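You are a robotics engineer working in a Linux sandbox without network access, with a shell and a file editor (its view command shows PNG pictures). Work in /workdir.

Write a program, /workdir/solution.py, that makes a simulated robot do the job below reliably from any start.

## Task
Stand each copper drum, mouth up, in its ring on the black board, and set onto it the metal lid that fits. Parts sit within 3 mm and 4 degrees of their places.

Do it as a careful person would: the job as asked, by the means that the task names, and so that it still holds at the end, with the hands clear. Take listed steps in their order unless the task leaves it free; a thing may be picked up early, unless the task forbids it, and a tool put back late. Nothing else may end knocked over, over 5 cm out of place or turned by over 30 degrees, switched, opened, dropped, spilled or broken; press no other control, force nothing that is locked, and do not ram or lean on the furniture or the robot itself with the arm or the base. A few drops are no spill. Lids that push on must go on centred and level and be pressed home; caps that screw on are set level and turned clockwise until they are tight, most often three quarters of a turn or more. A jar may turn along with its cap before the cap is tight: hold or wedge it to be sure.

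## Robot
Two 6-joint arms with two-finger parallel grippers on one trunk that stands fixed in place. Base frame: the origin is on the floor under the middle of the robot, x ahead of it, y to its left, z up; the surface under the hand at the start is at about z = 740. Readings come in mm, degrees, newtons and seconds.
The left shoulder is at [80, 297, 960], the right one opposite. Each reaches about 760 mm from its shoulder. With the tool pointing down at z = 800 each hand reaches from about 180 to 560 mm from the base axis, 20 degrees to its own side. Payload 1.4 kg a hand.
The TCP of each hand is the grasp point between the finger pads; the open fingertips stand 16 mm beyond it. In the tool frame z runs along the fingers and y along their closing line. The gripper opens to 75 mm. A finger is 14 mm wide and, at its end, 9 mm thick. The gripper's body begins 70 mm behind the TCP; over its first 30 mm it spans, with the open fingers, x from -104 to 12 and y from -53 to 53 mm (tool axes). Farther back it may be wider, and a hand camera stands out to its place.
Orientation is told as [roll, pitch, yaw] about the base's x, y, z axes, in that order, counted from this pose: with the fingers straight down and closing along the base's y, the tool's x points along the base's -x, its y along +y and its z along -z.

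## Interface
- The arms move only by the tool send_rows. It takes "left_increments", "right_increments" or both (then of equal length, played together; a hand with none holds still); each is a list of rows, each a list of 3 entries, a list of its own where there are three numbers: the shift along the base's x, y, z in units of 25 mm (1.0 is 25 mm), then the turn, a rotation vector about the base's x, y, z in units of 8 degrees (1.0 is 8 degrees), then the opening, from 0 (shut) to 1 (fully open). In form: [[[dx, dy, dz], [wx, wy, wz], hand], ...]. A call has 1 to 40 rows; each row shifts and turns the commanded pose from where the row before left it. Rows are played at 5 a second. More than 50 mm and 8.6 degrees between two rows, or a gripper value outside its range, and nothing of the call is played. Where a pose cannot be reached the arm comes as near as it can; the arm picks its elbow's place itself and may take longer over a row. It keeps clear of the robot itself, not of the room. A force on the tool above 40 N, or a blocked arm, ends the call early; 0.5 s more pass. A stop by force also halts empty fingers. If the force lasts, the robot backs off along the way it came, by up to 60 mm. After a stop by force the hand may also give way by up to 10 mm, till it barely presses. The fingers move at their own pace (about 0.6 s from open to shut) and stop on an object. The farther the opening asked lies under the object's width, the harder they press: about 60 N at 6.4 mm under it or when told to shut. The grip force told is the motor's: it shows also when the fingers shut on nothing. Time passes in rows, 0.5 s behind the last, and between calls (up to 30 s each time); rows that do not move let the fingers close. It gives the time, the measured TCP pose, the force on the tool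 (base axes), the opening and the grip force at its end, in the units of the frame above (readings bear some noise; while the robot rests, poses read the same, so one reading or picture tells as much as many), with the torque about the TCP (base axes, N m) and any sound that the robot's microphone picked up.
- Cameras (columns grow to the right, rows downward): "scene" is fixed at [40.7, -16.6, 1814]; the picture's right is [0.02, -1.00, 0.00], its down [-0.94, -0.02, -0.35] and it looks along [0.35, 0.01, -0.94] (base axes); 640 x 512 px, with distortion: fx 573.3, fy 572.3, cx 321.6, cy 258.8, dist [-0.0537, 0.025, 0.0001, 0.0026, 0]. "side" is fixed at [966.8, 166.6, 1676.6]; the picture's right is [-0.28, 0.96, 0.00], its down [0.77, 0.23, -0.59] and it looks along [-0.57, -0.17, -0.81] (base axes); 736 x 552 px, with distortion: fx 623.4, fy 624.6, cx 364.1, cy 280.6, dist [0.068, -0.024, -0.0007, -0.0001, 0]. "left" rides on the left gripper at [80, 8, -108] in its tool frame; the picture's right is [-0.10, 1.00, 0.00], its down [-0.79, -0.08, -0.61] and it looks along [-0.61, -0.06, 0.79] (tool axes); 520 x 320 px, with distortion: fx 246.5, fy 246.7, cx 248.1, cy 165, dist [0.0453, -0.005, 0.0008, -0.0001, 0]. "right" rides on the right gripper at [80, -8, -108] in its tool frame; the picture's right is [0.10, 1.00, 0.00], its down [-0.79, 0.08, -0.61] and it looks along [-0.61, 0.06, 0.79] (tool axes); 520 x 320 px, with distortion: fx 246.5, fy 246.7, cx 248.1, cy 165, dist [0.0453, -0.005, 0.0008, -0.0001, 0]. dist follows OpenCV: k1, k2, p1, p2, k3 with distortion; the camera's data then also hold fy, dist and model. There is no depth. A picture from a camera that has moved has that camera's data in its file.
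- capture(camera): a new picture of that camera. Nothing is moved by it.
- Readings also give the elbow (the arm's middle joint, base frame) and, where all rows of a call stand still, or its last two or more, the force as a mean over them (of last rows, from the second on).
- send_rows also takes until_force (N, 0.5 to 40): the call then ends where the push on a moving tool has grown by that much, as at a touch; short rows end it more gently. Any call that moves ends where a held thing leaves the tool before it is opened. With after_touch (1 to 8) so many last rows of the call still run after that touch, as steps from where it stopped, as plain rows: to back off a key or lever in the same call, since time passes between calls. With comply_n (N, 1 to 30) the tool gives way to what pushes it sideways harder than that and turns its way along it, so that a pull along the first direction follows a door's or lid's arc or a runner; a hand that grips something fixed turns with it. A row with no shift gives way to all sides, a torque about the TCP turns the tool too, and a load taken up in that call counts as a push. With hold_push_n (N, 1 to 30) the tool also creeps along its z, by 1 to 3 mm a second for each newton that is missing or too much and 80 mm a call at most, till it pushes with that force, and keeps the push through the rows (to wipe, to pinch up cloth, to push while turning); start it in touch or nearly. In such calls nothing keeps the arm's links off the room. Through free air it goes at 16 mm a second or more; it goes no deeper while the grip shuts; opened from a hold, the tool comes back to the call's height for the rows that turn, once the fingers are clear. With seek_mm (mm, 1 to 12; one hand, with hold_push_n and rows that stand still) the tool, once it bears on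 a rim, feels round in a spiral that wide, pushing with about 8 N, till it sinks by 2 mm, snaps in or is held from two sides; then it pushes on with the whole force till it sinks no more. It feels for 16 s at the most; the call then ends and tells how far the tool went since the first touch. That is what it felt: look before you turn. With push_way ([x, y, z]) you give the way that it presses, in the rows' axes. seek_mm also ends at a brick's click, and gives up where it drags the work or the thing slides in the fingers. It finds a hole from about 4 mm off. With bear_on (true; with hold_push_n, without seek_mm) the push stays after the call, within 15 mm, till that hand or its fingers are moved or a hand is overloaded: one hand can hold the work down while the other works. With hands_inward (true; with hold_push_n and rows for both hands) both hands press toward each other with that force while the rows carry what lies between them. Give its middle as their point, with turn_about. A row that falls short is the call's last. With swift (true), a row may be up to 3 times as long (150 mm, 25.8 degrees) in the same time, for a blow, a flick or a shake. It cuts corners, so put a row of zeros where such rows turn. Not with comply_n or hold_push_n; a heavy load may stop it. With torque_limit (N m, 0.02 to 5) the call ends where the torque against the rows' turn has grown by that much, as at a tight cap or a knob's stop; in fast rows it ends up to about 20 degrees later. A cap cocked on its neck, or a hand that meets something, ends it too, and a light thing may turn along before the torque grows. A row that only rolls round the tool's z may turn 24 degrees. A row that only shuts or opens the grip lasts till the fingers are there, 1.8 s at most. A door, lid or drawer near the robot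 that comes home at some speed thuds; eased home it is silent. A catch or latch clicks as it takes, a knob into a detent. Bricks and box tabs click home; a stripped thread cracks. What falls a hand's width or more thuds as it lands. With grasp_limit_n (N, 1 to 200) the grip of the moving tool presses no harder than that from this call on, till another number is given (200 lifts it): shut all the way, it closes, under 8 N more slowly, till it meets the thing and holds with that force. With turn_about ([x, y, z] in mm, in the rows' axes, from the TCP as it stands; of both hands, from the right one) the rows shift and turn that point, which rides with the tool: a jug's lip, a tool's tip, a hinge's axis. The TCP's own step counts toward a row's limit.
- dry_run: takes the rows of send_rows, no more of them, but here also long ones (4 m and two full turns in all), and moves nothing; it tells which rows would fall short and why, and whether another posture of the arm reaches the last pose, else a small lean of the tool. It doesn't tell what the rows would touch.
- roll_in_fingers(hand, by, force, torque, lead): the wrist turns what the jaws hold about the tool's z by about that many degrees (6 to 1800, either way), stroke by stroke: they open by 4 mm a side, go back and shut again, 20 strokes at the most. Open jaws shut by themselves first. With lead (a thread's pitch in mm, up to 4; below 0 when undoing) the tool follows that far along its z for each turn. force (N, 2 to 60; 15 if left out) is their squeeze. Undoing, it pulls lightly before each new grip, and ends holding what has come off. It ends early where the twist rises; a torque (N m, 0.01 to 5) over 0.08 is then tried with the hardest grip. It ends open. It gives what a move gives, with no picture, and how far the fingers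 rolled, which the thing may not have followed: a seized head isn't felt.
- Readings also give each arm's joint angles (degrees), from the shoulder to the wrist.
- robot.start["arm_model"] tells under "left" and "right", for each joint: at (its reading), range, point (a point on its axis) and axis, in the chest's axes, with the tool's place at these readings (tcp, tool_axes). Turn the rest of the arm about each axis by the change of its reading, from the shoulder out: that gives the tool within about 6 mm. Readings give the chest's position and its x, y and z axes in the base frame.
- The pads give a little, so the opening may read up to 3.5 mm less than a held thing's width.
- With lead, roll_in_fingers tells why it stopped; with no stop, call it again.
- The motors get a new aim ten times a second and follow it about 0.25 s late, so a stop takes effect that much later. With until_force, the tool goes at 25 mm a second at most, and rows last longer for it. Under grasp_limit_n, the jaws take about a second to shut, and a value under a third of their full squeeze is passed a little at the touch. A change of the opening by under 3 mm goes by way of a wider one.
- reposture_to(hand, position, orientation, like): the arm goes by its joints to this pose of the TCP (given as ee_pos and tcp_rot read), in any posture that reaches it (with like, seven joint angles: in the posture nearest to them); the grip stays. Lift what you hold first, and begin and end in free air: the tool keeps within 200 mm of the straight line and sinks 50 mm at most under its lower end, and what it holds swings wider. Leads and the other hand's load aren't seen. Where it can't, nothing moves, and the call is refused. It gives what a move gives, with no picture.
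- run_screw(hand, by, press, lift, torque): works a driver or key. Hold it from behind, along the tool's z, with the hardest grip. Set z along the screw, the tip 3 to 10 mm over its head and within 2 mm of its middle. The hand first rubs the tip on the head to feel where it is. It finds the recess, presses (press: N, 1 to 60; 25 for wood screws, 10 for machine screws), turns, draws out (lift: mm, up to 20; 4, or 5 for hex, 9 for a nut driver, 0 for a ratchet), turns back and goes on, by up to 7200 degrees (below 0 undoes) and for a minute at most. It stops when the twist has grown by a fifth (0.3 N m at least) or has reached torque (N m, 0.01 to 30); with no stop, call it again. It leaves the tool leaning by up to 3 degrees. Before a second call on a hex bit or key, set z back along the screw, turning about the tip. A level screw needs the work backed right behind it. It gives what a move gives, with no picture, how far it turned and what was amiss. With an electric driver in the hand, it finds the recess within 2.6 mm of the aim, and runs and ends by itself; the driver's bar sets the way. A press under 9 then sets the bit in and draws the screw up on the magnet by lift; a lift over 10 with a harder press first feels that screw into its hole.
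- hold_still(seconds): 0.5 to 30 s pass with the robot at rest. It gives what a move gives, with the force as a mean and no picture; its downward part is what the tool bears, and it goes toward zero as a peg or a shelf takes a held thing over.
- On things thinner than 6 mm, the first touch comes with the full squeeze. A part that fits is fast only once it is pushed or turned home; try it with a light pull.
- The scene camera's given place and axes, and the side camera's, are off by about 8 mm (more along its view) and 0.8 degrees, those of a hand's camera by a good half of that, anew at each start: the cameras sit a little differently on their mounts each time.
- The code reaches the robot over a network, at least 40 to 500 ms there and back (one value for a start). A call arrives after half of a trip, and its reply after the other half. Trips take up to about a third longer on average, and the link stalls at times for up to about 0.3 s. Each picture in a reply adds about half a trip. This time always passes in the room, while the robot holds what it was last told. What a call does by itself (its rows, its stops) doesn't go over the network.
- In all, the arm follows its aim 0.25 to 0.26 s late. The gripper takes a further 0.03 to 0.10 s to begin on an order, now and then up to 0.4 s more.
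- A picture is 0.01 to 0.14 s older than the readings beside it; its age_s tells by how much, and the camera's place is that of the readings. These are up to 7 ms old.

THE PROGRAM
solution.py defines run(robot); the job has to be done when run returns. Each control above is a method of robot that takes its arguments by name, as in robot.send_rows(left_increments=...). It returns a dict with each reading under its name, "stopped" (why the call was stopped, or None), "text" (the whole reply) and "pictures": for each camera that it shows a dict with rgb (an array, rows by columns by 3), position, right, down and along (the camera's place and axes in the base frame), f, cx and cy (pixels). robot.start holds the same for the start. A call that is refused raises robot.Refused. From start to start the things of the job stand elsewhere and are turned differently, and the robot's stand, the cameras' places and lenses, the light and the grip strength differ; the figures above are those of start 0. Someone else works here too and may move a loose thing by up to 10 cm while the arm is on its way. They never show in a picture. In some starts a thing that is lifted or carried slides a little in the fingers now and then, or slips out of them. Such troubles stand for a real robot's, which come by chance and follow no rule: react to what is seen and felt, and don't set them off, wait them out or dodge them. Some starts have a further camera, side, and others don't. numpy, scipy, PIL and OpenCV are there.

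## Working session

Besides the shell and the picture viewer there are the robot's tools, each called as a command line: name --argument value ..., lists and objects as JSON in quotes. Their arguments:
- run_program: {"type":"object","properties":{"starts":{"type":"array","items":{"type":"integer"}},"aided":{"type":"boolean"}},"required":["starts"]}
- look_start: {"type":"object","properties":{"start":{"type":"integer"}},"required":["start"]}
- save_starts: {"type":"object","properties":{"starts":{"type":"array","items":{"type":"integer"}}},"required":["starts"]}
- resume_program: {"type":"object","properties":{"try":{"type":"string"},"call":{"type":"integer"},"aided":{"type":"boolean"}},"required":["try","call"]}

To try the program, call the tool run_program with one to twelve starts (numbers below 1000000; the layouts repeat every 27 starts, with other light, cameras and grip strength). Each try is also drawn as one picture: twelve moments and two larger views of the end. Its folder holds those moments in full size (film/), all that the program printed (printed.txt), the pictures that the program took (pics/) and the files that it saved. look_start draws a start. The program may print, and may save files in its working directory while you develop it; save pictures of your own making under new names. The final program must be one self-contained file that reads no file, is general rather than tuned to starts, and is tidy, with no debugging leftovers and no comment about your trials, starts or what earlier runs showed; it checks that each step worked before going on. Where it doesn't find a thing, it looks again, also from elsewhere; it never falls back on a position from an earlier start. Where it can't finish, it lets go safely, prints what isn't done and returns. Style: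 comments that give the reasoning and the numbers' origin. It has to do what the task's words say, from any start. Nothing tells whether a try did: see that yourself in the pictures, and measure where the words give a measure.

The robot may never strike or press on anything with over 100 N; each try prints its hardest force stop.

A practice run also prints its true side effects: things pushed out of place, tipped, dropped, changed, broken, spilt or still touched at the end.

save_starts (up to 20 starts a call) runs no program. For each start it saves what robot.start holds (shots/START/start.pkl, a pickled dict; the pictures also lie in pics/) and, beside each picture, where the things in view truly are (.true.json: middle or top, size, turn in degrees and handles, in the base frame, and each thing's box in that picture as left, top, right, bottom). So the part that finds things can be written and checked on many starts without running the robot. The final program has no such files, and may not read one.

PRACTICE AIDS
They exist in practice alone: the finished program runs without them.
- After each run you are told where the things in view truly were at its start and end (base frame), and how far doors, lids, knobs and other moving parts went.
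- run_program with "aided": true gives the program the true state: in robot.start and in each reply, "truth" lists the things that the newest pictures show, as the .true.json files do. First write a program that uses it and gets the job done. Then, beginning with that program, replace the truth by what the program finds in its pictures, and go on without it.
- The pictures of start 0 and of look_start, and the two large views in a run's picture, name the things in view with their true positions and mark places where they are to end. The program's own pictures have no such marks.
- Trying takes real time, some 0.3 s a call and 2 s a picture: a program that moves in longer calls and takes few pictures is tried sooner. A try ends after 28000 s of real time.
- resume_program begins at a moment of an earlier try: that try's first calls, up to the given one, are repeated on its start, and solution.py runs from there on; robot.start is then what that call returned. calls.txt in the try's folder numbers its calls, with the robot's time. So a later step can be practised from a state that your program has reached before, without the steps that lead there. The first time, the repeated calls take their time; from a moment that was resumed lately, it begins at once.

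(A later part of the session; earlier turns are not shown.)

```bash
cd /workdir && ls && wc -l src/* && cat build.sh && cat src/a_geometry.py
```

```text
build.sh
dev
pics
runs
shots
solution.py
src
src_v1
src_v2
start0
summ.py
  103 src/a_geometry.py
  346 src/b_vision.py
  267 src/c_arm.py
  276 src/d_scene.py
  328 src/e_job.py
 1320 total
#!/bin/sh
cat /workdir/src/[a-z]_*.py /workdir/dev/hook.py > /workdir/dev/sol.py
[ "$1" = "off" ] || cp /workdir/dev/sol.py /workdir/solution.py
"""Stand three copper drums in their rings on the black board, then set a lid on each.

The readings of these soft arms are degrees off, so nothing is placed by the readings alone:
  1. The fixed cameras find the board and the parts roughly, by their round edges.
  2. Each hand looks at the board from a few sides. That tells its joints' zero errors, and the
     fingers in its picture tell where its camera really sits.
  3. A drum is wider than the jaws open and is taken by its wall; a lid is taken by its knob. The hand
     camera steers the grasp, then measures the held part and its seat in one picture until they agree.
  4. Each placed part is inspected. Whatever was moved, lost or badly seated is found and taken again.

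Units: mm and degrees. A pose is a 4 x 4 matrix in the base frame; a part's origin is the middle of its
underside, with z along its axis.
"""
from dataclasses import dataclass, replace

import cv2
import numpy as np
from scipy.ndimage import gaussian_filter1d
from scipy.optimize import least_squares
from scipy.spatial.transform import Rotation

TABLE_Z = 740.0                                  # from the robot's description
TOOL_DOWN = np.diag([-1.0, 1.0, -1.0])           # the tool's axes at roll = pitch = yaw = 0
UP = np.array([0.0, 0.0, 1.0])

# The parts' dimensions, measured in close pictures. Tuples run small, medium, large.
SIZES = ("small", "medium", "large")
DRUM_RADIUS = (46.5, 53.5, 61.5)                 # over the rolled rim
DRUM_HEIGHT = (52.0, 60.0, 68.0)
WALL_INSET = 2.0                                 # from that radius to the middle of the wall
LID_RADIUS = (48.5, 55.5, 63.5)
DOME_RADIUS = (37.7, 43.6, 50.3)
PLUG_HEIGHT = 7.0                                # the plug under a lid's flange, which enters the drum
KNOB_RADIUS, KNOB_MIDDLE, LID_HEIGHT = 16.0, 41.0, 49.0
DRUM_WEIGHT, LID_WEIGHT = (2.0, 2.6, 3.3), (1.0, 1.3, 1.6)      # N, from how far the arm sags
BOARD_HALF_WIDTH, BOARD_ENDS, BOARD_HEIGHT = 76.1, (-214.6, 185.7), 5.9
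RING_Y = (124.6, 0.0, -138.6)                    # along the board, from its medium ring
RING_MARGIN = 9.1                                # a ring's outer radius beyond its drum's
RING_FLOOR, RING_TOP = 8.0, 23.0                 # over the table


# ---------------------------------------------------------------- poses

def turn(vector):
    """Rotation matrices for rotation vectors in degrees."""
    vector = np.asarray(vector, float)
    matrix = Rotation.from_rotvec(vector.reshape(-1, 3), degrees=True).as_matrix()
    return matrix.reshape(vector.shape[:-1] + (3, 3))


def pose(position=(0, 0, 0), axes=np.eye(3)):
    position, axes = np.asarray(position, float), np.asarray(axes, float)
    out = np.zeros(np.broadcast_shapes(position.shape[:-1], axes.shape[:-2]) + (4, 4))
    out[..., :3, :3], out[..., :3, 3], out[..., 3, 3] = axes, position, 1.0
    return out


def inverse(frame):
    return np.linalg.inv(frame)


def carry_points(frame, points):
    return points @ np.swapaxes(frame[..., :3, :3], -1, -2) + frame[..., None, :3, 3]


def shifted(frame, by):
    return pose(frame[..., :3, 3] + by, frame[..., :3, :3])


def nudged(frame, step):
    """The pose shifted by step[:3] and turned about its own origin by step[3:], in base axes."""
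    return pose(frame[..., :3, 3] + step[..., :3], turn(step[..., 3:]) @ frame[..., :3, :3])


def difference(to, origin):
    """The step for which nudged(origin, step) is `to`."""
    rotation = to[..., :3, :3] @ np.swapaxes(origin[..., :3, :3], -1, -2)
    vector = Rotation.from_matrix(rotation.reshape(-1, 3, 3)).as_rotvec(degrees=True)
    return np.concatenate([to[..., :3, 3] - origin[..., :3, 3], vector.reshape(rotation.shape[:-1])], -1)


def angle_between(a, b):
    return np.degrees(np.arctan2(np.linalg.norm(np.cross(a, b)), a @ b))


def swing(a, b):
    """The least rotation that takes direction a to direction b."""
    axis = np.cross(a, b)
    return turn(axis / (np.linalg.norm(axis) + 1e-12) * angle_between(a, b))


def apart(a, b):
    """The distance between two poses as seen from above."""
    return np.linalg.norm(a[..., :2, 3] - b[..., :2, 3], axis=-1)


def grid(*ranges):
    return np.stack(np.meshgrid(*ranges, indexing="ij"), -1).reshape(-1, len(ranges)).astype(float)


def span(reach, step):
    return np.arange(-(reach // step), reach // step + 1) * step
```

```bash
cd /workdir && cat src/b_vision.py
```

```text
# ---------------------------------------------------------------- what the things look like

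BRIGHT, STEEL, COPPER = range(3)                 # colour channels, see View
CONTRAST = np.array([30.0, 12.0, 20.0])          # grey levels across a clear edge in each of them
RIDGE = 0                                        # in place of an edge's sign: a thin bright line


@dataclass
class Edges:
    """Sample points on the edges of a thing, in its own frame.

    An edge shows when the line of sight, `rise` above it, has moved outward by `least` to `most`
    from the circle of `radius` that it lies on. That covers the ways a round thing hides itself.
    """
    point: np.ndarray
    outward: np.ndarray
    along: np.ndarray
    channel: np.ndarray
    sign: np.ndarray                             # +1: the channel is higher inside; -1: outside
    radius: np.ndarray
    rise: np.ndarray
    least: np.ndarray
    most: np.ndarray
    girth: np.ndarray                            # the radius to which the edge is rounded

    def __getitem__(self, chosen):
        return Edges(*(field[chosen] for field in vars(self).values()))

    def __add__(self, other):
        return Edges(*map(np.concatenate, zip(vars(self).values(), vars(other).values())))

    def placed(self, frame):
        axes = frame[:3, :3].T
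        return Edges(carry_points(frame, self.point), self.outward @ axes, self.along @ axes,
                     *list(vars(self).values())[3:])

    def facing(self, eye):
        sight = eye[..., None, :] - self.point
        reached = self.radius[:, None] * self.outward + sight * (self.rise / sight[..., 2])[..., None]
        moved = np.hypot(reached[..., 0], reached[..., 1]) - self.radius
        # The line of sight may also get outside by going in at one wall and out at the other.
        through = (self.least > 0) & ((sight * self.outward).sum(-1) < 0)
        # Seen from the side, over 60 degrees from above, a rim is a broad band and no thin line.
        broad = (self.sign == RIDGE) & (np.hypot(sight[..., 0], sight[..., 1]) > 1.7 * sight[..., 2])
        return (moved > self.least) & (moved < self.most) & ~through & ~broad

    def outline(self, eye):
        """The points moved round the rounded edges to where the line of sight grazes them."""
        grazed = np.cross(self.along, eye - self.point)
        grazed /= np.linalg.norm(grazed, axis=1, keepdims=True)
        return replace(self, point=self.point + self.girth[:, None] * (grazed - self.outward))


def edges_at(point, outward, along, channel, sign, radius=1e4, rise=10.0, least=-np.inf, most=np.inf, girth=0.0):
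    rest = (np.full(len(point), value) for value in (channel, sign, radius, rise, least, most, girth))
    return Edges(point, np.broadcast_to(outward, point.shape), np.broadcast_to(along, point.shape), *rest)


def circle(radius, z, channel, sign, y=0.0, count=72, **gate):
    angle = np.arange(count) * 2 * np.pi / count
    outward = np.stack([np.cos(angle), np.sin(angle), 0 * angle], 1)
    return edges_at(radius * outward + [0, y, z], outward, np.cross(UP, outward), channel, sign, radius, **gate)


def line(start, end, outward, pitch, **gate):
    """A straight edge that is dark on its inner side."""
    start, end = np.array(start, float), np.array(end, float)
    length = np.linalg.norm(end - start)
    count = max(1, round(length / pitch))
    point = start + np.outer((np.arange(count) + 0.5) / count, end - start)
    return edges_at(point, np.array(outward, float), (end - start) / length, BRIGHT, -1, **gate)


def drum_edges(size):
    radius, height = DRUM_RADIUS[size], DRUM_HEIGHT[size]
    rim = circle(radius - 2.05, height - 1.6, BRIGHT, RIDGE)
    near_lip = circle(radius - 0.1, height - 2.4, COPPER, -1, rise=-8.0, most=-5.0, girth=1.3)
    far_lip = circle(radius - 0.9, height - 1.55, STEEL, 1, most=0.0, girth=1.0)
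    foot = circle(radius - 2.85, 11.7, COPPER, 1, rise=height - 11.7, least=12.0, girth=9.0)
    floor = circle(radius - 5.75, 6.5, BRIGHT, 1, rise=height - 6.5, most=-1.5)
    return rim + near_lip + far_lip + foot + floor


def lid_edges(size):
    radius = LID_RADIUS[size]
    flange = circle(radius - 0.3, 8.8, STEEL, 1, count=108, rise=KNOB_MIDDLE - 8.8,
                    least=KNOB_RADIUS + 6.0 - radius)
    dome = circle(DOME_RADIUS[size], 10.0, BRIGHT, -1, least=-1.0)
    return flange + dome


def board_edges():
    rings = [circle(radius + RING_MARGIN, RING_TOP, BRIGHT, 1, y) for radius, y in zip(DRUM_RADIUS, RING_Y)]
    half, (low, high) = BOARD_HALF_WIDTH, BOARD_ENDS
    corners = [(half, low), (half, high), (-half, high), (-half, low)]
    out = rings[0] + rings[1] + rings[2]
    for index, outward in enumerate([(1, 0, 0), (0, 1, 0), (-1, 0, 0), (0, -1, 0)]):
        a, b = corners[index], corners[(index + 1) % 4]
        # The board's flank is as dark as its top: the outline is its foot on the near side, its top on the far.
        out += line((*a, 0.4), (*b, 0.4), outward, 6.0, least=0.0)
        out += line((*a, BOARD_HEIGHT), (*b, BOARD_HEIGHT), outward, 6.0, most=0.0)
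    return out


def finger_edges(opening):
    """The fingers' outline as a hand camera sees it, in the tool's frame."""
    out = []
    for side in (-1, 1):
        def at(x, thickness, z):
            return x, side * (opening / 2 + thickness), z
        out += [line(at(7.2, 0.6, 13.8), at(7.2, 1.6, 13.8), (0, 0, 1), 0.25),
                line(at(7.2, 3.1, 7), at(7.2, 6.3, -11), (0, side, 0), 1.8),
                line(at(7.2, 9.7, -20), at(7.2, 20.1, -45), (0, side, 0), 2.0),
                line(at(-16.2, 0, 4), at(-31.6, 0, -20), (0, -side, 0), 2.5)]
    return sum(out[1:], out[0])


def finger_corners(opening, side):
    """Corners of a finger, a wedge that grows from its tip to the gripper's body, in the tool's frame."""
    corners = [(7, 0, 15), (7, 4, 15), (-6, 0, 14), (-6, 4, 14), (-16, 0, 4), (7, 0, -70), (7, 23, -50), (7, 25, -72),
               (-60, 0, -66), (-60, 20, -66)]
    return (np.array(corners) + [0, opening / 2, 0]) * [1, side, 1]


@dataclass
class Tube:
    """An upright hollow cylinder in `frame`: what hides things from a camera or stands in a hand's way."""
    frame: np.ndarray
    inner: float
    outer: float
    foot: float
    top: float

    def hides(self, points, eye, margin=2.5):
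        back = inverse(self.frame)
        start, sight = carry_points(back, points), carry_points(back, eye[None])[0]
        sight = sight - start
        enter, leave = (np.clip((z - start[..., 2]) / sight[..., 2], 0, 1) for z in (self.foot, self.top))
        start, sight = start[..., :2], sight[..., :2]
        nearest = np.clip(-(start * sight).sum(-1) / ((sight ** 2).sum(-1) + 1e-9), enter, leave)
        distance = [np.linalg.norm(start + t[..., None] * sight, axis=-1) for t in (nearest, enter, leave)]
        return ((leave - enter > 1e-3) & (distance[0] < self.outer + margin)
                & (np.maximum(distance[1], distance[2]) > self.inner - margin))

    def clearance(self, points):
        local = carry_points(inverse(self.frame), points)
        radius = np.hypot(local[..., 0], local[..., 1])
        beside = np.maximum(np.maximum(radius - self.outer, self.inner - radius), 0)
        return np.hypot(beside, np.maximum(local[..., 2] - self.top, 0))


class Part:
    """A drum or a lid, with the pose at which it was last seen (None while it is not found)."""

    def __init__(self, kind, size):
        self.kind, self.size, self.name = kind, size, f"{SIZES[size]} {kind}"
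        self.is_drum = kind == "drum"
        self.edges = drum_edges(size) if self.is_drum else lid_edges(size)
        self.radius = (DRUM_RADIUS if self.is_drum else LID_RADIUS)[size]
        self.height = DRUM_HEIGHT[size] if self.is_drum else LID_HEIGHT
        self.weight = (DRUM_WEIGHT if self.is_drum else LID_WEIGHT)[size]
        self.pose = None
        self.seated = False
        self.attempts = 0
        self.tried = []                          # (arm, tool pose) of the grasps that were tried on it
        self.mirages = []                        # poses at which a close look did not find it

    def tubes(self, frame=None):
        frame = self.pose if frame is None else frame
        if frame is None:
            return []
        if self.is_drum:
            return [Tube(frame, self.radius - 3.5, self.radius, 5.0, self.height), Tube(frame, 0, self.radius - 4, 0, 5.0)]
        return [Tube(frame, 0, self.radius, PLUG_HEIGHT - 1.0, 8.0), Tube(frame, 0, DOME_RADIUS[self.size], 0, 18.0),
                Tube(frame, 0, KNOB_RADIUS, 18.0, LID_HEIGHT)]


def ring_tubes(board):
    return [Tube(board @ pose((0, y, 0)), radius + 2.0, radius + RING_MARGIN, 0, RING_TOP - 1.0)
            for radius, y in zip(DRUM_RADIUS, RING_Y)]


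# ---------------------------------------------------------------- finding things in a picture

def stated_placement(picture):
    u, _, v = np.linalg.svd(np.array([picture["right"], picture["down"], picture["along"]]).T)
    return pose(picture["position"], u @ v)


@dataclass
class Match:
    pose: np.ndarray
    share: float                                 # of the edge samples that should show, those that do
    weakest: float                               # that share for the sort of edge that shows least
    count: int                                   # how many should show

    @property
    def score(self):
        """Near 1 for the thing itself. Another round thing matches one sort of edge, but not all."""
        return (0.65 * self.share + 0.35 * self.weakest) * self.count / (self.count + 10.0)


class View:
    """A picture, the pose of its camera, and the search for known edges in it."""

    def __init__(self, picture, placement, tint=None):
        self.placement, self.eye = placement, placement[:3, 3]
        self.focal = np.array([picture["f"], picture.get("fy", picture["f"])])
        self.centre = np.array([picture["cx"], picture["cy"]])
        self.lens = np.array(picture.get("dist", np.zeros(5)), float)
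        self.rgb = np.asarray(picture["rgb"], np.float32)
        self.free = np.zeros(self.rgb.shape[:2], np.uint8)      # where no border or finger is in the way
        self.free[4:-4, 4:-4] = 1
        self.tint = self.table_tint() if tint is None else tint
        # With the table's colour divided out, it is zero in both colour channels, in light and in shade.
        red, green, blue = np.moveaxis(self.rgb / self.tint, 2, 0)
        self.channels = np.stack([self.rgb.mean(2), blue - green, 1.5 * (red - green)]).astype(np.float32)
        self.smooth = np.stack([cv2.GaussianBlur(channel, (0, 0), 1.0) for channel in self.channels])

    def table_tint(self):
        """The commonest colour on the bench in front of the robot, with green as 1."""
        spots = grid(np.arange(300, 680, 6), np.arange(-600, 400, 6), [TABLE_Z])
        column, row, inside = self.pixels(spots)
        colour = cv2.blur(self.rgb, (3, 3))[row[inside], column[inside]]
        colour = colour[(colour[:, 1] > 70) & (colour.max(1) < 245)]
        if len(colour) < 50:
            return np.array([1.1, 1.0, 0.8])                    # the bench's tan under white light
        ratio = colour / colour[:, 1:2]
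        tint = np.median(ratio, 0)
        for width in (0.08, 0.05, 0.03, 0.03):
            tint = np.average(ratio, 0, np.exp(-0.5 * (((ratio - tint) / width) ** 2).sum(1)) + 1e-9)
        return tint

    def blank(self, outline):
        """Leave out the convex patch round these points, with 4 pixels to spare."""
        hull = cv2.convexHull(np.rint(self.project(outline)).astype(np.int32))
        cv2.fillConvexPoly(self.free, hull, 0)
        cv2.polylines(self.free, [hull], True, 0, 8)

    def project(self, points):
        local = (points - self.eye) @ self.placement[:3, :3]
        depth = np.maximum(local[..., 2], 1.0)
        x, y = np.clip(local[..., 0] / depth, -2, 2), np.clip(local[..., 1] / depth, -2, 2)
        k1, k2, p1, p2, k3 = self.lens
        r2 = x * x + y * y
        near = np.minimum(r2, 2.0)                              # the lens formula holds inside the picture only
        gain = 1 + near * (k1 + near * (k2 + near * k3))
        bent = [x * gain + 2 * p1 * x * y + p2 * (r2 + 2 * x * x), y * gain + p1 * (r2 + 2 * y * y) + 2 * p2 * x * y]
        return np.stack(bent, -1) * self.focal + self.centre

    def pixels(self, points):
        spot = np.rint(self.project(points)).astype(int)
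        height, width = self.free.shape
        column, row = np.clip(spot[..., 0], 0, width - 1), np.clip(spot[..., 1], 0, height - 1)
        return column, row, self.free[row, column] > 0

    def showing(self, edges, frame, tubes):
        points = carry_points(frame, edges.point)
        eye = carry_points(inverse(frame), self.eye[None])[..., 0, :]
        shown = edges.facing(eye) & self.pixels(points)[2]
        for tube in tubes:
            shown &= ~tube.hides(points, self.eye)
        return shown

    def contrast(self, edges, frames, width):
        """For many poses at once: how clearly the colours differ `width` to either side of the edges."""
        inner, outer = (self.pixels(carry_points(frames, edges.point + side * width * edges.outward))
                        for side in (-1, 1))
        step = self.smooth[edges.channel, inner[1], inner[0]] - self.smooth[edges.channel, outer[1], outer[0]]
        return np.clip(edges.sign * step / CONTRAST[edges.channel], -0.5, 1.0) * inner[2]

    def candidates(self, edges, frames, width, tubes, keep, spacing):
        """The most promising of these poses, some way apart. Sparse first passes save time."""
        edges = edges[edges.sign != RIDGE]
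        always = edges[edges.facing(carry_points(inverse(frames[len(frames) // 2]), self.eye[None])[0])]
        for samples, survivors in ((12, 2500), (40, 250)):
            if len(frames) > survivors:
                sparse = always[np.linspace(0, len(always.point) - 1, samples).astype(int)]
                frames = frames[np.argsort(-self.contrast(sparse, frames, width).sum(-1))[:survivors]]
        shown = self.showing(edges, frames, tubes)
        merit = (self.contrast(edges, frames, width) * shown).sum(-1) / (shown.sum(-1) + 0.15 * len(edges.point))
        chosen = []
        for frame in frames[np.argsort(-merit)]:
            if all(np.linalg.norm(frame[:3, 3] - other[:3, 3]) > spacing for other in chosen):
                chosen.append(frame)
                if len(chosen) == keep:
                    break
        return chosen

    def trace(self, edges, frame, reach):
        """Search up to `reach` pixels across each edge: the place found, the way searched, and whether it is clear."""
        spot, ahead, out = (self.project(carry_points(frame, edges.point + 0.5 * way))
                            for way in (0, edges.along, edges.outward))
        normal = (ahead - spot)[:, ::-1] * [1, -1]
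        normal *= (np.sign((normal * (out - spot)).sum(1)) / (np.linalg.norm(normal, axis=1) + 1e-9))[:, None]
        pitch, pad = 0.25, 12                                   # pixels a sample; samples for the filter's ends
        offsets = span(reach + pad * pitch, pitch)
        path = (spot[:, None] + offsets[:, None] * normal[:, None]).astype(np.float32)
        profiles = np.stack([cv2.remap(channel, path[..., 0], path[..., 1], cv2.INTER_CUBIC,
                                       borderMode=cv2.BORDER_REPLICATE) for channel in self.channels])
        rows = np.arange(len(spot))
        profile = profiles[edges.channel, rows]
        slope = -edges.sign[:, None] * gaussian_filter1d(profile, 0.8 / pitch, order=1) / pitch
        crest = -gaussian_filter1d(profile, 1.0 / pitch, order=2) / pitch ** 2
        response = np.where(edges.sign[:, None] == RIDGE, crest, slope)[:, pad - 1:1 - pad]
        offsets = offsets[pad:-pad]
        before, here, after = response[:, :-2], response[:, 1:-1], response[:, 2:]
        peaks = np.where((here > before) & (here >= after), here, 0)
        best = (peaks * np.exp(-0.5 * (offsets / reach) ** 2)).argmax(1)
        a, b, c = before[rows, best], here[rows, best], after[rows, best]
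        offset = offsets[best] + pitch * np.clip(0.5 * (a - c) / (a - 2 * b + c - 1e-9), -1, 1)
        # A clear edge blurred over a few pixels has a slope of at least a sixth of its contrast a pixel.
        return spot + offset[:, None] * normal, normal, peaks[rows, best] > CONTRAST[edges.channel] / 6.0

    def fit(self, edges, start, expected, slack, tubes=(), reaches=(6, 4, 3, 2, 2)):
        """Move the edges from `start` onto those in the picture. `slack` is how far (mm along x, y, z; degrees
        about them) the thing is likely to be from `expected`; it decides what the picture leaves open."""
        frame = start
        for reach in reaches:
            shown = edges.outline(carry_points(inverse(frame), self.eye[None])[0])
            shown = shown[self.showing(shown, frame, tubes)]
            if len(shown.point) < 10:
                return Match(frame, 0.0, 0.0, 0)
            found, normal, clear = self.trace(shown, frame, reach)
            for _ in range(3):
                trials = nudged(frame, np.vstack([np.zeros(6), 0.01 * np.eye(6)]))
                miss = ((self.project(carry_points(trials, shown.point)) - found) * normal).sum(-1)
                slope = (miss[1:] - miss[0]) / 0.01
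                # Cauchy weights drop false edges. Neighbouring samples err alike, so each counts as 1.4 pixels.
                weight = clear / (1 + (miss[0] / (0.25 * reach)) ** 2) / 1.4 ** 2
                pull = 1 / np.square(slack)
                step = np.linalg.solve((slope * weight) @ slope.T + np.diag(pull),
                                       (slope * weight) @ miss[0] + pull * difference(frame, expected))
                frame = nudged(frame, -step)
        # Near the camera, the 0.8 mm by which rounded edges shift with the view are more than a pixel.
        tolerance = np.maximum(0.9, 0.8 * self.focal[0] / np.linalg.norm(carry_points(frame, shown.point) - self.eye, axis=1))
        hit, sort = clear & (np.abs(miss[0]) < tolerance), 3 * shown.channel + shown.sign
        shares = [hit[sort == one].mean() for one in np.unique(sort) if (sort == one).sum() >= 10]
        return Match(frame, hit.mean(), min(shares, default=0.0), len(hit))

    def find(self, edges, frames, slack, tubes=(), width=3.0, keep=3, spacing=10.0):
        """Fits from the most promising of these poses, the best first."""
        starts = self.candidates(edges, frames, width, tubes, keep, spacing)
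        return sorted((self.fit(edges, start, start, slack, tubes) for start in starts), key=lambda m: -m.score)
```

```bash
cd /workdir && cat src/c_arm.py
```

```text
# ---------------------------------------------------------------- the arms

FULL_OPENING = 75.0
SHOULDER, UPPER_ARM, ELBOW, WRIST_PITCH, WRIST_SWAY, WRIST_ROLL = range(6)
LEAST_ELBOW = 36.0                               # the arm is straight at 14; under about 32 it no longer follows its rows
FRICTION_LAG = np.array([0.2, 0.8, 0.55, 0.4, 0.38, 0.3])       # how far each joint trails a slow move, measured
COMPLIANCE = np.array([0.7, 0.7, 0.7, 1.9, 1.9, 1.9])           # degrees that each joint gives for 1 N m, measured
ZERO_ERROR = np.array([1.5, 1.5, 1.5, 3.0, 3.0, 4.0])           # likely size of each joint's zero error


class Trouble(Exception):
    """A step did not work; the job takes stock and tries again."""


class Chain:
    """An arm's six joints, from the robot's own description of it."""

    def __init__(self, start, side):
        model = start["arm_model"][side]
        self.used = [index for index, axis in enumerate(model["axis"]) if np.any(axis)]
        chest = pose(start["chest position"], np.array(start["chest axes"]).T)
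        self.rest = np.array(model["at"])[self.used]
        self.low, self.high = np.array(model["range"])[self.used].T
        self.low[ELBOW] = LEAST_ELBOW
        self.points = carry_points(chest, np.array(model["point"])[self.used])
        axes = np.array(model["axis"])[self.used] @ chest[:3, :3].T
        self.axes = axes / np.linalg.norm(axes, axis=1, keepdims=True)
        self.tool = chest @ pose(model["tcp"], Rotation.from_matrix(np.array(model["tool_axes"]).T).as_matrix())
        self.foot = self.points[SHOULDER, :2]

    def links(self, joints):
        frames = [np.eye(4)]
        for index, (axis, point) in enumerate(zip(self.axes, self.points)):
            rotation = turn((joints[..., index] - self.rest[index])[..., None] * axis)
            frames.append(frames[-1] @ pose(point - rotation @ point, rotation))
        return frames[1:]

    def forward(self, joints):
        return self.links(joints)[-1] @ self.tool

    def slopes(self, links, position):
        """For each joint, how a point on the hand moves (mm) and turns (degrees) for a degree of it."""
        columns = []
        for link, axis, point in zip(links, self.axes, self.points):
            axis, point = link[..., :3, :3] @ axis, link[..., :3, :3] @ point + link[..., :3, 3]
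            columns.append(np.concatenate([np.radians(np.cross(axis, position - point)), axis], -1))
        return np.stack(columns, -2)

    def bearing(self, position):
        offset = position[..., :2] - self.foot
        return np.degrees(np.arctan2(offset[..., 1], offset[..., 0]))

    def step(self, joints, goal, damping):
        """One damped Newton step of the joints toward tool poses, and how far (mm) they now fall short."""
        scale = np.array([1, 1, 1, 4.0, 4.0, 4.0])              # a degree counts as 4 mm, the wrist's length
        links = self.links(joints)
        tool = links[-1] @ self.tool
        miss, slope = difference(goal, tool) * scale, self.slopes(links, tool[..., :3, 3]) * scale
        step = np.linalg.solve(slope @ np.swapaxes(slope, -1, -2) + damping * np.eye(6), slope @ miss[..., None])
        return step[..., 0], np.linalg.norm(miss, axis=-1)

    def refine(self, joints, tool):
        """The joint angles that best agree with both a reading of them and one of the tool's pose."""
        return joints + self.step(joints, tool, 6.0)[0]         # (0.15 mm / 0.06 degrees) squared, their noise

    def solve(self, goal, seed=None):
        """Joint angles for tool poses, and how far (mm) they fall short."""
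        if seed is None:
            seed = np.broadcast_to([0.0, 35.0, 80.0, 55.0, 90.0, 0.0], goal.shape[:-2] + (6,)).copy()
            away = self.bearing(goal[..., :3, 3]) - self.bearing(self.points[WRIST_PITCH])
            seed[..., SHOULDER] = self.rest[SHOULDER] + away * self.axes[SHOULDER, 2]
        joints = np.broadcast_to(seed, goal.shape[:-2] + (6,)).copy()
        for _ in range(16):
            step, short = self.step(joints, goal, 0.01)
            if short.max() < 0.01:
                break
            joints += step / np.maximum(1, np.abs(step).max(-1, keepdims=True) / 35.0)
            joints[..., ELBOW] = np.maximum(joints[..., ELBOW], 17.0)    # never fold the elbow downward
        joints[..., WRIST_ROLL] = (joints[..., WRIST_ROLL] + 180) % 360 - 180
        return joints, short


class Arm:
    """One arm with its hand and camera. Poses are true ones, as far as the calibration knows them."""

    def __init__(self, robot, side):
        self.robot, self.side = robot, side
        self.chain = Chain(robot.start, side)
        self.zero = np.zeros(6)                  # true joint angles less the read ones
        self.tint = None
        self.read(robot.hold_still(seconds=0.5))
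        picture = robot.capture(camera=side)["pictures"][side]
        self.mount = self.stated_mount = inverse(self.chain.forward(self.joints)) @ stated_placement(picture)
        self.aim = self.joints                   # the joint angles of the commanded pose
        self.leads = np.array([-FRICTION_LAG, FRICTION_LAG])    # of the aim, to move each joint back or forth
        self.load = None                         # the weight in the hand (N), and where it acts in the tool's frame
        self.opening = self.width
        self.anchor()

    @property
    def tool(self):
        return self.chain.forward(self.joints + self.zero)

    def read(self, reply):
        axes = Rotation.from_euler("xyz", reply[f"{self.side}_tcp_rot"], degrees=True).as_matrix() @ TOOL_DOWN
        joints = np.array(reply[f"{self.side}_joint angles"])[self.chain.used]
        self.joints = self.chain.refine(joints, pose(reply[f"{self.side}_ee_pos"], axes))
        self.width = reply[f"{self.side}_gripper_width"]

    def anchor(self):
        """Rows count from the commanded pose, which no reading tells; a move to an absolute pose makes it known."""
        aim = self.chain.forward(self.aim)
        angles = Rotation.from_matrix(aim[:3, :3] @ TOOL_DOWN).as_euler("xyz", degrees=True)
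        self.read(self.robot.reposture_to(hand=self.side, position=list(aim[:3, 3]), orientation=list(angles),
                                          like=list(np.insert(self.aim, 2, 0.0))))

    def snap(self):
        """A picture, and the joint angles at its moment: the arm still creeps a little after a move."""
        picture = self.robot.capture(camera=self.side)["pictures"][self.side]
        self.joints = self.chain.refine(self.joints, stated_placement(picture) @ inverse(self.stated_mount))
        return picture, self.joints

    def look(self):
        return self.view_of(*self.snap())

    def view_of(self, picture, joints):
        tool = self.chain.forward(joints + self.zero)
        view = View(picture, tool @ self.mount, self.tint)
        for side in (-1, 1):
            view.blank(carry_points(tool, finger_corners(self.width, side)))
        view.blank(carry_points(tool, grid([-40, 10], [-60, 60], [-64, -80])))      # the gripper's body
        return view

    def find_mount(self, pictures):
        """Shift the camera on its mount until the fingers lie where its pictures show them."""
        # The fingers are dark in every picture, and what lies behind them is bright in some.
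        brightest = np.max([picture["rgb"] for picture in pictures], 0)
        view = View({**pictures[0], "rgb": brightest}, self.stated_mount, np.ones(3))
        shifts = pose(grid(*[span(15, 1.5)] * 3))               # three times the mounts' stated error
        slack = [8, 8, 8, 0.01, 0.01, 0.01]                     # a turn on the mount is taken up by the wrist's zeros
        match = view.find(finger_edges(self.width), shifts, slack, width=1.5, keep=8, spacing=3.0)[0]
        note(self.side, "mount", match.pose[:3, 3], match.share)
        if match.share > 0.6:
            self.mount = inverse(match.pose) @ self.stated_mount

    def strain(self, goal):
        """How awkward tool poses are for the arm: 0 is easy, infinite is out of reach."""
        joints, short = self.chain.solve(goal)
        read = joints - self.zero
        room = np.minimum(read - self.chain.low, self.chain.high - read)
        cost = (np.maximum(0, 15.0 - room) ** 2).sum(-1) / 20.0
        return np.where((short < 0.5) & (room.min(-1) > 3.0), cost, np.inf)

    def within_reach(self, goal):
        """The pose, or else the nearest one with the fingers pointing farther out or the hand drawn in."""
        if np.isfinite(self.strain(goal)):
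            return goal
        outward = turn(self.chain.bearing(goal[:3, 3]) * UP)[:, 0]
        pull, lean = grid(np.arange(0, 160, 15), np.arange(0, 46, 3)).T
        options = nudged(goal, np.hstack([np.outer(pull, -outward), np.outer(lean, np.cross(outward, UP))]))
        cost = self.strain(options) + pull + 2 * lean
        if not np.isfinite(cost.min()):
            raise Trouble(f"the {self.side} arm cannot reach {goal[:3, 3].round()}")
        return options[cost.argmin()]

    def route(self, goal, straight):
        """Joint readings along the way: a straight line, or a sweep of the joints that keeps its height."""
        start = self.joints + self.zero
        end, short = self.chain.solve(goal, start if straight else None)
        if short > 3.0 or np.any(end - self.zero < self.chain.low) or np.any(end - self.zero > self.chain.high):
            raise Trouble(f"the {self.side} arm cannot reach {goal[:3, 3].round()}")
        share = np.linspace(0, 1, 25)[:, None]
        joints = start + share * (end - start)
        frames = self.chain.forward(joints)
        chord = frames[0, :3, 3] + share * (frames[-1, :3, 3] - frames[0, :3, 3])
        held = slice(0, 3) if straight else slice(2, 3)
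        frames[:, held, 3] = chord[:, held]
        return np.clip(self.chain.solve(frames, joints)[0] - self.zero, self.chain.low, self.chain.high)

    def sag(self, joints):
        """How far the load in the hand pulls each joint down from its aim."""
        weight, centre = self.load or (0.0, np.zeros(3))
        links = self.chain.links(joints)
        position = carry_points(links[-1] @ self.chain.tool, centre[None])[..., 0, :]
        return -COMPLIANCE * weight * np.degrees(self.chain.slopes(links, position)[..., 2]) / 1000.0

    def move(self, goal, stride=30.0, straight=True, free=True):
        """Go to a tool pose at up to `stride` mm a row. Each joint's aim leads by its friction and its load;
        a straight move that is `free`, touching nothing, also shows how great those leads must be."""
        way = self.route(goal, straight)
        frames = self.chain.forward(way)
        steps = difference(frames[1:], frames[:-1])
        effort = np.maximum(np.linalg.norm(steps[:, :3], axis=1) / stride, np.linalg.norm(steps[:, 3:], axis=1) / 6.0)
        done = np.concatenate([[0], np.cumsum(effort + 1e-6)])
        count = max(3, int(np.ceil(1.4 * done[-1])))
        share = np.arange(1, count + 1) / count
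        share = 0.3 * share + 0.35 * (1 - np.cos(np.pi * share))            # ease in and out
        way = np.stack([np.interp(share * done[-1], done, joint) for joint in way.T], 1)
        aims, aim, rest, heading = [], self.aim, self.joints, np.zeros(6)
        for joints, sag in zip(way, self.sag(way)):
            moving = np.abs(joints - rest) > 0.06               # less than that is the readings' noise
            heading = np.where(moving, np.sign(joints - rest), heading)
            rest = np.where(moving, joints, rest)
            low, high = rest - sag + self.leads
            aim = np.where(heading > 0, high, np.where(heading < 0, low, np.clip(aim, low, high)))
            aims.append(aim)
        self.play(np.array(aims + [aim]))
        if free and straight:
            lead = self.aim - self.joints + sag
            self.leads += 0.6 * (heading == [[-1], [1]]) * np.clip(lead - self.leads, -0.6, 0.6)
            self.leads = np.clip(self.leads, [[-2.5], [-0.5]] * FRICTION_LAG, [[0.5], [2.5]] * FRICTION_LAG)
            self.leads[1] = np.maximum(self.leads[1], self.leads[0] + 0.5 * FRICTION_LAG)

    def relax(self):
        """Aim at where the arm is, so that it neither carries nor pushes anything."""
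        self.load = None
        self.play(np.linspace(self.aim, self.joints + self.leads.mean(0), 3)[1:])

    def play(self, aims):
        frames = self.chain.forward(np.vstack([self.aim, aims]))
        rows = []
        for step in difference(frames[1:], frames[:-1]):
            parts = int(max(np.linalg.norm(step[:3]) / 49.0, np.linalg.norm(step[3:]) / 8.4)) + 1   # a row's limits
            rows += [[list(step[:3] / parts / 25.0), list(step[3:] / parts / 8.0),
                      min(1.0, self.opening / FULL_OPENING)]] * parts
        for first in range(0, len(rows), 40):
            reply = self.robot.send_rows(**{f"{self.side}_increments": rows[first:first + 40]})
            self.read(reply)
            if reply["stopped"]:
                self.aim = self.joints           # a stop makes the measured pose the commanded one
                if "left the tool" in reply["stopped"]:
                    if self.load is None:
                        return self.play(aims)   # late word of a loss that is already known
                    self.load = None
                raise Trouble(f"the {self.side} arm {reply['stopped']}")
        self.aim = aims[-1]

    def settle(self, goal, stride=10.0, within=1.5, free=True):
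        """Move, then make up for what friction and load left over."""
        for _ in range(4 if free else 2):
            self.move(goal, stride, free=free)
            if np.linalg.norm(self.tool[:3, 3] - goal[:3, 3]) < within:
                break

    def grip(self, opening):
        self.opening = opening
        self.play(np.array([self.aim] * 2))

    def rise_to(self, height, stride=20.0):
        tool = self.tool
        if tool[2, 3] < height - 5.0:
            self.move(self.within_reach(shifted(tool, (height - tool[2, 3]) * UP)), stride)

    def travel(self, goal, height, stride=42.0):
        """Go up to the height, across at no less, and down to the goal."""
        self.rise_to(height)
        above = self.within_reach(shifted(goal, max(0.0, height - goal[2, 3]) * UP))
        self.move(above, stride, straight=False)
        if not np.allclose(above, goal):
            self.move(self.within_reach(goal), 20.0)

    def looking_from(self, bearing, distance, height, yaw=None, lean=0.0):
        """The tool pose at this bearing and distance from the shoulder; with no yaw, turned along the arm."""
        position = np.append(self.chain.foot, height) + distance * turn(bearing * UP)[:, 0]
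        axes = turn((bearing if yaw is None else yaw) * UP) @ turn([0, -lean, 0]) @ TOOL_DOWN
        return self.within_reach(pose(position, axes))
```

```bash
cd /workdir && cat src/d_scene.py
```

```text
# ---------------------------------------------------------------- what is where

FOUND = 0.62                                     # the least score of a true match; false ones stay under it
CLEAR_HEIGHT = TABLE_Z + 165.0                   # a TCP here has its fingertips 30 mm over the tallest lidded drum
BENCH = (200.0, 800.0, -800.0, 620.0)            # the stretch in x and y in which things are looked for
# Slack (mm along x, y, z; degrees about them) of a thing ...
ON_TABLE = np.array([10, 10, 8, 1.5, 1.5, 1])    # that stands level, seen from afar
ASKEW = np.array([12, 12, 15, 8, 8, 1])          # that lies anyhow on other things
CLOSE_UP = np.array([6, 6, 4, 1.2, 1.2, 1])      # that stands level before a calibrated hand camera
IN_HAND = np.array([4, 4, 4, 4, 4, 1])           # that may have slid or tipped in the fingers


def bench_spots(step):
    return grid(np.arange(*BENCH[:2], step), np.arange(*BENCH[2:], step), [TABLE_Z])


def park(arm):
    """Draw the arm back to its own side, out of the other arm's and the fixed cameras' way."""
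    goal = arm.looking_from(72.0 * np.sign(arm.chain.foot[1]), 250.0, 1000.0)
    if np.linalg.norm(goal[:3, 3] - arm.tool[:3, 3]) > 40.0:
        arm.rise_to(CLEAR_HEIGHT)
        arm.opening = FULL_OPENING
        arm.move(goal, 42.0, straight=False)
        arm.anchor()


class Scene:
    """The board and the parts as they were last seen, and the means of seeing them."""

    def __init__(self, robot, arms):
        self.robot, self.arms = robot, arms
        self.drums = [Part("drum", size) for size in range(3)]
        self.lids = [Part("lid", size) for size in range(3)]
        self.parts = self.drums + self.lids[::-1]               # the larger lids go first, so none can fall into a drum
        self.board, self.board_edges = None, board_edges()
        self.corrections = {name: np.eye(4) for name in ("scene", "side") if name in robot.start["pictures"]}

    def seat(self, part):
        """Where a part belongs, in the board's frame. A lid shares out the play between its drum and the ring."""
        ring = pose((0, RING_Y[part.size], RING_FLOOR))
        if part.is_drum:
            return ring
        drum = self.drums[part.size]
        off_centre = (inverse(self.board @ ring) @ drum.pose)[:2, 3]
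        return ring @ pose((*(0.6 * off_centre), drum.height - PLUG_HEIGHT))

    def tubes(self, *without):
        return ring_tubes(self.board) + [tube for part in self.parts if part not in without for tube in part.tubes()]

    def obstacles(self, part):
        """The other things as solids, but for a ring or drum that the part itself lies in."""
        return [tube if apart(tube.frame, part.pose) < tube.inner else Tube(tube.frame, 0, tube.outer, tube.foot, tube.top)
                for tube in self.tubes(part)]

    def room(self, spots, *without):
        """How far spots on the table are from the board and from the parts."""
        local = carry_points(inverse(self.board), spots)[:, :2] - [0, np.mean(BOARD_ENDS)]
        room = np.linalg.norm(np.maximum(np.abs(local) - [BOARD_HALF_WIDTH, np.ptp(BOARD_ENDS) / 2], 0), axis=1)
        for part in self.parts:
            if part not in without and part.pose is not None:
                room = np.minimum(room, apart(pose(spots), part.pose) - part.radius)
        return room

    # ---- the cameras

    def fixed_view(self, name):
        picture = self.robot.capture(camera=name)["pictures"][name]
        return View(picture, self.corrections[name] @ stated_placement(picture))

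    def hand_views(self):
        """Views of the whole bench from the hands, for what the fixed cameras do not show."""
        for arm in self.arms:
            for bearing in (45.0, 5.0, -35.0):
                arm.travel(arm.looking_from(bearing * np.sign(arm.chain.foot[1]), 340.0, 990.0, lean=8.0), CLEAR_HEIGHT)
                yield arm.look()
            park(arm)

    def match_board(self, view, frames):
        """The board in the picture of an uncalibrated hand camera, from the best of these poses."""
        return max((view.fit(self.board_edges, start, start, [25, 25, 25, 4, 4, 4], ring_tubes(start), (12, 9, 6, 4, 3, 2, 2))
                    for start in view.candidates(self.board_edges, frames, 4.0, (), 6, 8.0)), key=lambda match: match.score)

    def sight_board(self, arm):
        """Joint angles and the board's pose in the camera's frame, from unlike postures."""
        sightings, inward = [], -np.sign(arm.chain.foot[1])
        for short in (30.0, 80.0):                              # short of the board, it shows clear of the fingers
            target = self.board[:3, 3] - [short, 0, 0]
            bearing, distance = arm.chain.bearing(target), np.linalg.norm(target[:2] - arm.chain.foot)
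            stations = [(bearing - 12 * inward, min(distance, 330), 1010, 25 * inward, 0),
                        (bearing, min(distance, 400), 965, 0, -6),
                        (bearing + 4 * inward, min(distance - 40, 440), 930, bearing - 10 * inward, 12),
                        (bearing - 4 * inward, min(distance + 30, 430), CLEAR_HEIGHT, -15 * inward, 0)]
            shots = []
            for way, far, height, yaw, lean in stations:
                arm.move(arm.looking_from(way, max(far, 235.0), height, yaw, lean), 42.0, straight=False)
                shots.append(arm.snap())
            park(arm)
            arm.find_mount([picture for picture, _ in shots])
            arm.tint = arm.view_of(*shots[0]).tint
            for picture, joints in shots:
                view = arm.view_of(picture, joints)
                # Uncalibrated, the camera may point 9 degrees amiss: try the board turned about the camera.
                turns = pose(view.eye, turn(grid(span(9, 1), span(9, 1), span(9, 1.5)))) @ pose(-view.eye)
                match = self.match_board(view, turns @ self.board)
                note("  board", round(match.score, 2), match.count, difference(match.pose, self.board))
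                if match.score > FOUND:
                    sightings.append((joints, inverse(view.placement) @ match.pose))
            if len(sightings) >= 2:
                return sightings
        raise Trouble(f"the {arm.side} hand's camera does not find the board")

    def get_bearings(self):
        """Find the board, calibrate both arms on it, and bring the fixed cameras into the same frame."""
        spots = grid(np.arange(230, 620, 6), np.arange(-480, 400, 6), span(12, 4))     # it lies along the bench's edge
        frames = pose(np.c_[spots[:, :2], np.full(len(spots), TABLE_Z)], turn(spots[:, 2:] * UP))
        seen = {name: self.fixed_view(name).find(self.board_edges, frames, [20, 20, 10, 0.8, 0.8, 5], width=4.0)[0]
                for name in self.corrections}
        seen = {name: match for name, match in seen.items() if match.score > 0.4}
        best = max(seen.values() or [self.match_board(view, frames) for view in self.hand_views()], key=lambda m: m.score)
        if best.score <= 0.4:
            raise Trouble("the board is not to be seen")
        rough = np.array([*best.pose[:2, 3], difference(best.pose, np.eye(4))[5]])
        self.board = pose((*rough[:2], TABLE_Z), turn(rough[2] * UP))
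        sightings = [(index, *sighting) for index, arm in enumerate(self.arms) for sighting in self.sight_board(arm)]

        def misfit(unknown):
            board, zeros = pose((*unknown[:2], TABLE_Z), turn(unknown[2] * UP)), unknown[3:].reshape(2, 6)
            # Weights: the fixed camera's stated error, and about 2 mm and 0.4 degrees of play in an arm.
            terms = [(unknown[:3] - rough) / [14, 14, 1], (zeros / ZERO_ERROR).ravel()]
            for index, joints, from_camera in sightings:
                arm = self.arms[index]
                seen_at = arm.chain.forward(joints + zeros[index]) @ arm.mount @ from_camera
                terms.append(difference(seen_at, board) / [2, 2, 2, 0.4, 0.4, 0.4])
            return np.concatenate(terms)

        solved = least_squares(misfit, np.r_[rough, np.zeros(12)], loss="soft_l1", f_scale=2.0).x
        self.board = pose((*solved[:2], TABLE_Z), turn(solved[2] * UP))
        for arm, zero in zip(self.arms, solved[3:].reshape(2, 6)):
            arm.zero = zero
        self.corrections = {name: self.board @ inverse(match.pose) for name, match in seen.items()}
        note("calibrated", solved, misfit(solved)[15:].reshape(-1, 6).std(0), *[m.score for m in seen.values()])

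    # ---- from afar

    def outlooks(self):
        """Views to search, the cheapest first, each with whether to try things lying askew in it."""
        views = []
        for name in self.corrections:
            views.append(self.fixed_view(name))
            yield views[-1], False
        for view in views:
            yield view, True
        for view in self.hand_views():
            yield view, False
            yield view, True

    def credit(self, part, match):
        """A match's score, less a tenth for each time that a close look found nothing there."""
        return match.score - 0.1 * sum(apart(match.pose, mirage) < 15.0 for mirage in part.mirages)

    def confirms(self, view, part):
        if part.pose is None:
            return False
        match = view.fit(part.edges, part.pose, part.pose, ON_TABLE, self.tubes(part))
        note("  confirm", part.name, round(match.score, 2), difference(match.pose, part.pose))
        return self.credit(part, match) > FOUND and apart(match.pose, part.pose) < (5.0 if part.seated else 15.0)

    def search(self, view, part, doubted, askew):
        """Matches of a part that stands on the table, or else of one that has landed on other things."""
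        spots, tubes = bench_spots(4.0), self.tubes(*doubted)
        free = self.room(spots, *doubted) > part.radius - 12.0              # a rim or flange may overhang the board
        if not askew:
            matches = view.find(part.edges, pose(spots[free]), ON_TABLE, tubes, keep=4)
            return [replace(match, pose=pose((*match.pose[:2, 3], TABLE_Z))) for match in matches]
        spots = spots[self.room(spots, *doubted) < part.radius]
        spots = np.vstack([spots + height * UP for height in (12.0, 55.0)])     # on the board, or on a drum
        step = 7.0 if part.is_drum else 10.0                                # a deep drum's look changes faster with tilt
        tilts = grid(span(4 * step, step), span(4 * step, step), [0])
        slants, matches = np.linalg.norm(tilts, axis=1), []
        for level in range(5):
            for tilt in tilts[np.rint(slants / step) == level]:
                matches += view.find(part.edges, pose(spots, turn(tilt)), ASKEW, tubes, keep=2)
            if max(self.credit(part, match) for match in matches) > 0.8:
                break
        return matches

    def survey(self):
        """With the arms parked, confirm each part where it was last seen, or else find it."""
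        doubted = list(self.parts)

        def sure():
            return [part for part in self.parts if part not in doubted and part.pose is not None]

        def covered(part):
            """A seated drum does not show under a lid, but neither can it have left."""
            return part.is_drum and part.seated and any(
                not other.is_drum and apart(other.pose, part.pose) < part.radius for other in sure())

        for view, askew in self.outlooks():
            for part in self.lids + self.drums:
                if part in doubted and (covered(part) or self.confirms(view, part)):
                    doubted.remove(part)
            offers = [(self.credit(part, match), part, match.pose)
                      for part in doubted for match in self.search(view, part, doubted, askew)]
            taken = []                           # two matches at one place are one thing, and the better one has it
            for credit, part, place in sorted(offers, key=lambda offer: -offer[0]):
                if part in doubted and credit > FOUND and not covered(part) and all(apart(place, one) > 40.0 for one in taken):
                    part.pose, part.seated = place, False
                    taken.append(place)
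                    doubted.remove(part)
                    note("  found", part.name, round(credit, 2), place[:3, 3], angle_between(place[:3, 2], UP))
            doubted = [part for part in doubted if not covered(part)]
            if not doubted:
                break
        for part in doubted:
            part.pose, part.seated = None, False
        for arm in self.arms:
            park(arm)

    # ---- close up

    def see(self, view, part, around, slack):
        """A part within about 15 mm and 12 degrees of a pose. Of two like matches the nearer is the true one."""
        def merit(match):
            step = difference(match.pose, around)
            return match.score - 0.002 * np.linalg.norm(step[:3]) - 0.008 * np.linalg.norm(step[3:5])

        tubes = self.tubes(part)
        matches = [view.fit(part.edges, around, around, slack, tubes)]
        for tilt, enough in ((0, 0.8), (12, 0.65)):
            if max(map(merit, matches)) < enough:
                steps = grid(span(15, 3), span(15, 3), span(10, 5), span(tilt, 6), span(tilt, 6), [0])
                matches += view.find(part.edges, nudged(around, steps), slack, tubes, keep=4, spacing=4.0)
        return max(matches, key=merit)

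    def see_board(self, view, around, part, part_pose):
        """The board's pose as this view has it, from its own edges and those of the parts seated on it."""
        others = [other for other in self.parts if other is not part and other.pose is not None]
        for reaches in ((8, 6, 4), (3, 2, 2)):
            shift = around @ inverse(self.board)
            solids = {other: other.tubes(shift @ other.pose) for other in others}
            common = ring_tubes(around) + part.tubes(part_pose)
            edges = self.board_edges[view.showing(self.board_edges, around, common + sum(solids.values(), []))]
            for other in others:
                if other.seated:
                    tubes = common + sum((solids[one] for one in others if one is not other), [])
                    own = (other.edges.channel != COPPER) & view.showing(other.edges, shift @ other.pose, tubes)
                    edges += other.edges[own].placed(inverse(self.board) @ other.pose)
            if len(edges.point) < 25:
                raise Trouble("too little of the board is in view")
            if reaches[0] > 3:
                around = view.candidates(edges, shifted(around, grid(span(10, 2), span(10, 2), span(6, 3))), 3.0, (), 1, 0)[0]
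            match = view.fit(edges, around, pose(around[:3, 3], self.board[:3, :3]), CLOSE_UP, reaches=reaches)
            around = match.pose
        note("  board", round(match.share, 2), match.count, difference(match.pose, self.board))
        if match.share < 0.5:
            raise Trouble("the board is not clear in the hand's picture")
        return match.pose

    def inspect(self, arm, part, board):
        """Measure a part against its seat: it must be within 2.5 mm and 2.5 degrees, a margin under the task's."""
        view, seat = arm.look(), self.seat(part)
        match = self.see(view, part, board @ inverse(self.board) @ part.pose, IN_HAND)
        if match.share < 0.55:
            part.mirages.append(part.pose)
            part.pose = None
            raise Trouble(f"the {part.name} is not to be seen at its seat")
        board = self.see_board(view, board, part, match.pose)
        part.pose = self.board @ inverse(board) @ match.pose
        offset = inverse(self.board @ seat) @ part.pose
        tilt = angle_between(offset[:3, 2], UP)
        note("  INSPECT", part.name, round(match.score, 2), offset[:3, 3], round(tilt, 1), "at", (self.board @ seat)[:3, 3])
        part.seated = max(np.hypot(*offset[:2, 3]), offset[2, 3], tilt) < 2.5
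        if part.seated:
            part.pose = self.board @ seat @ pose((*offset[:2, 3], 0))
```

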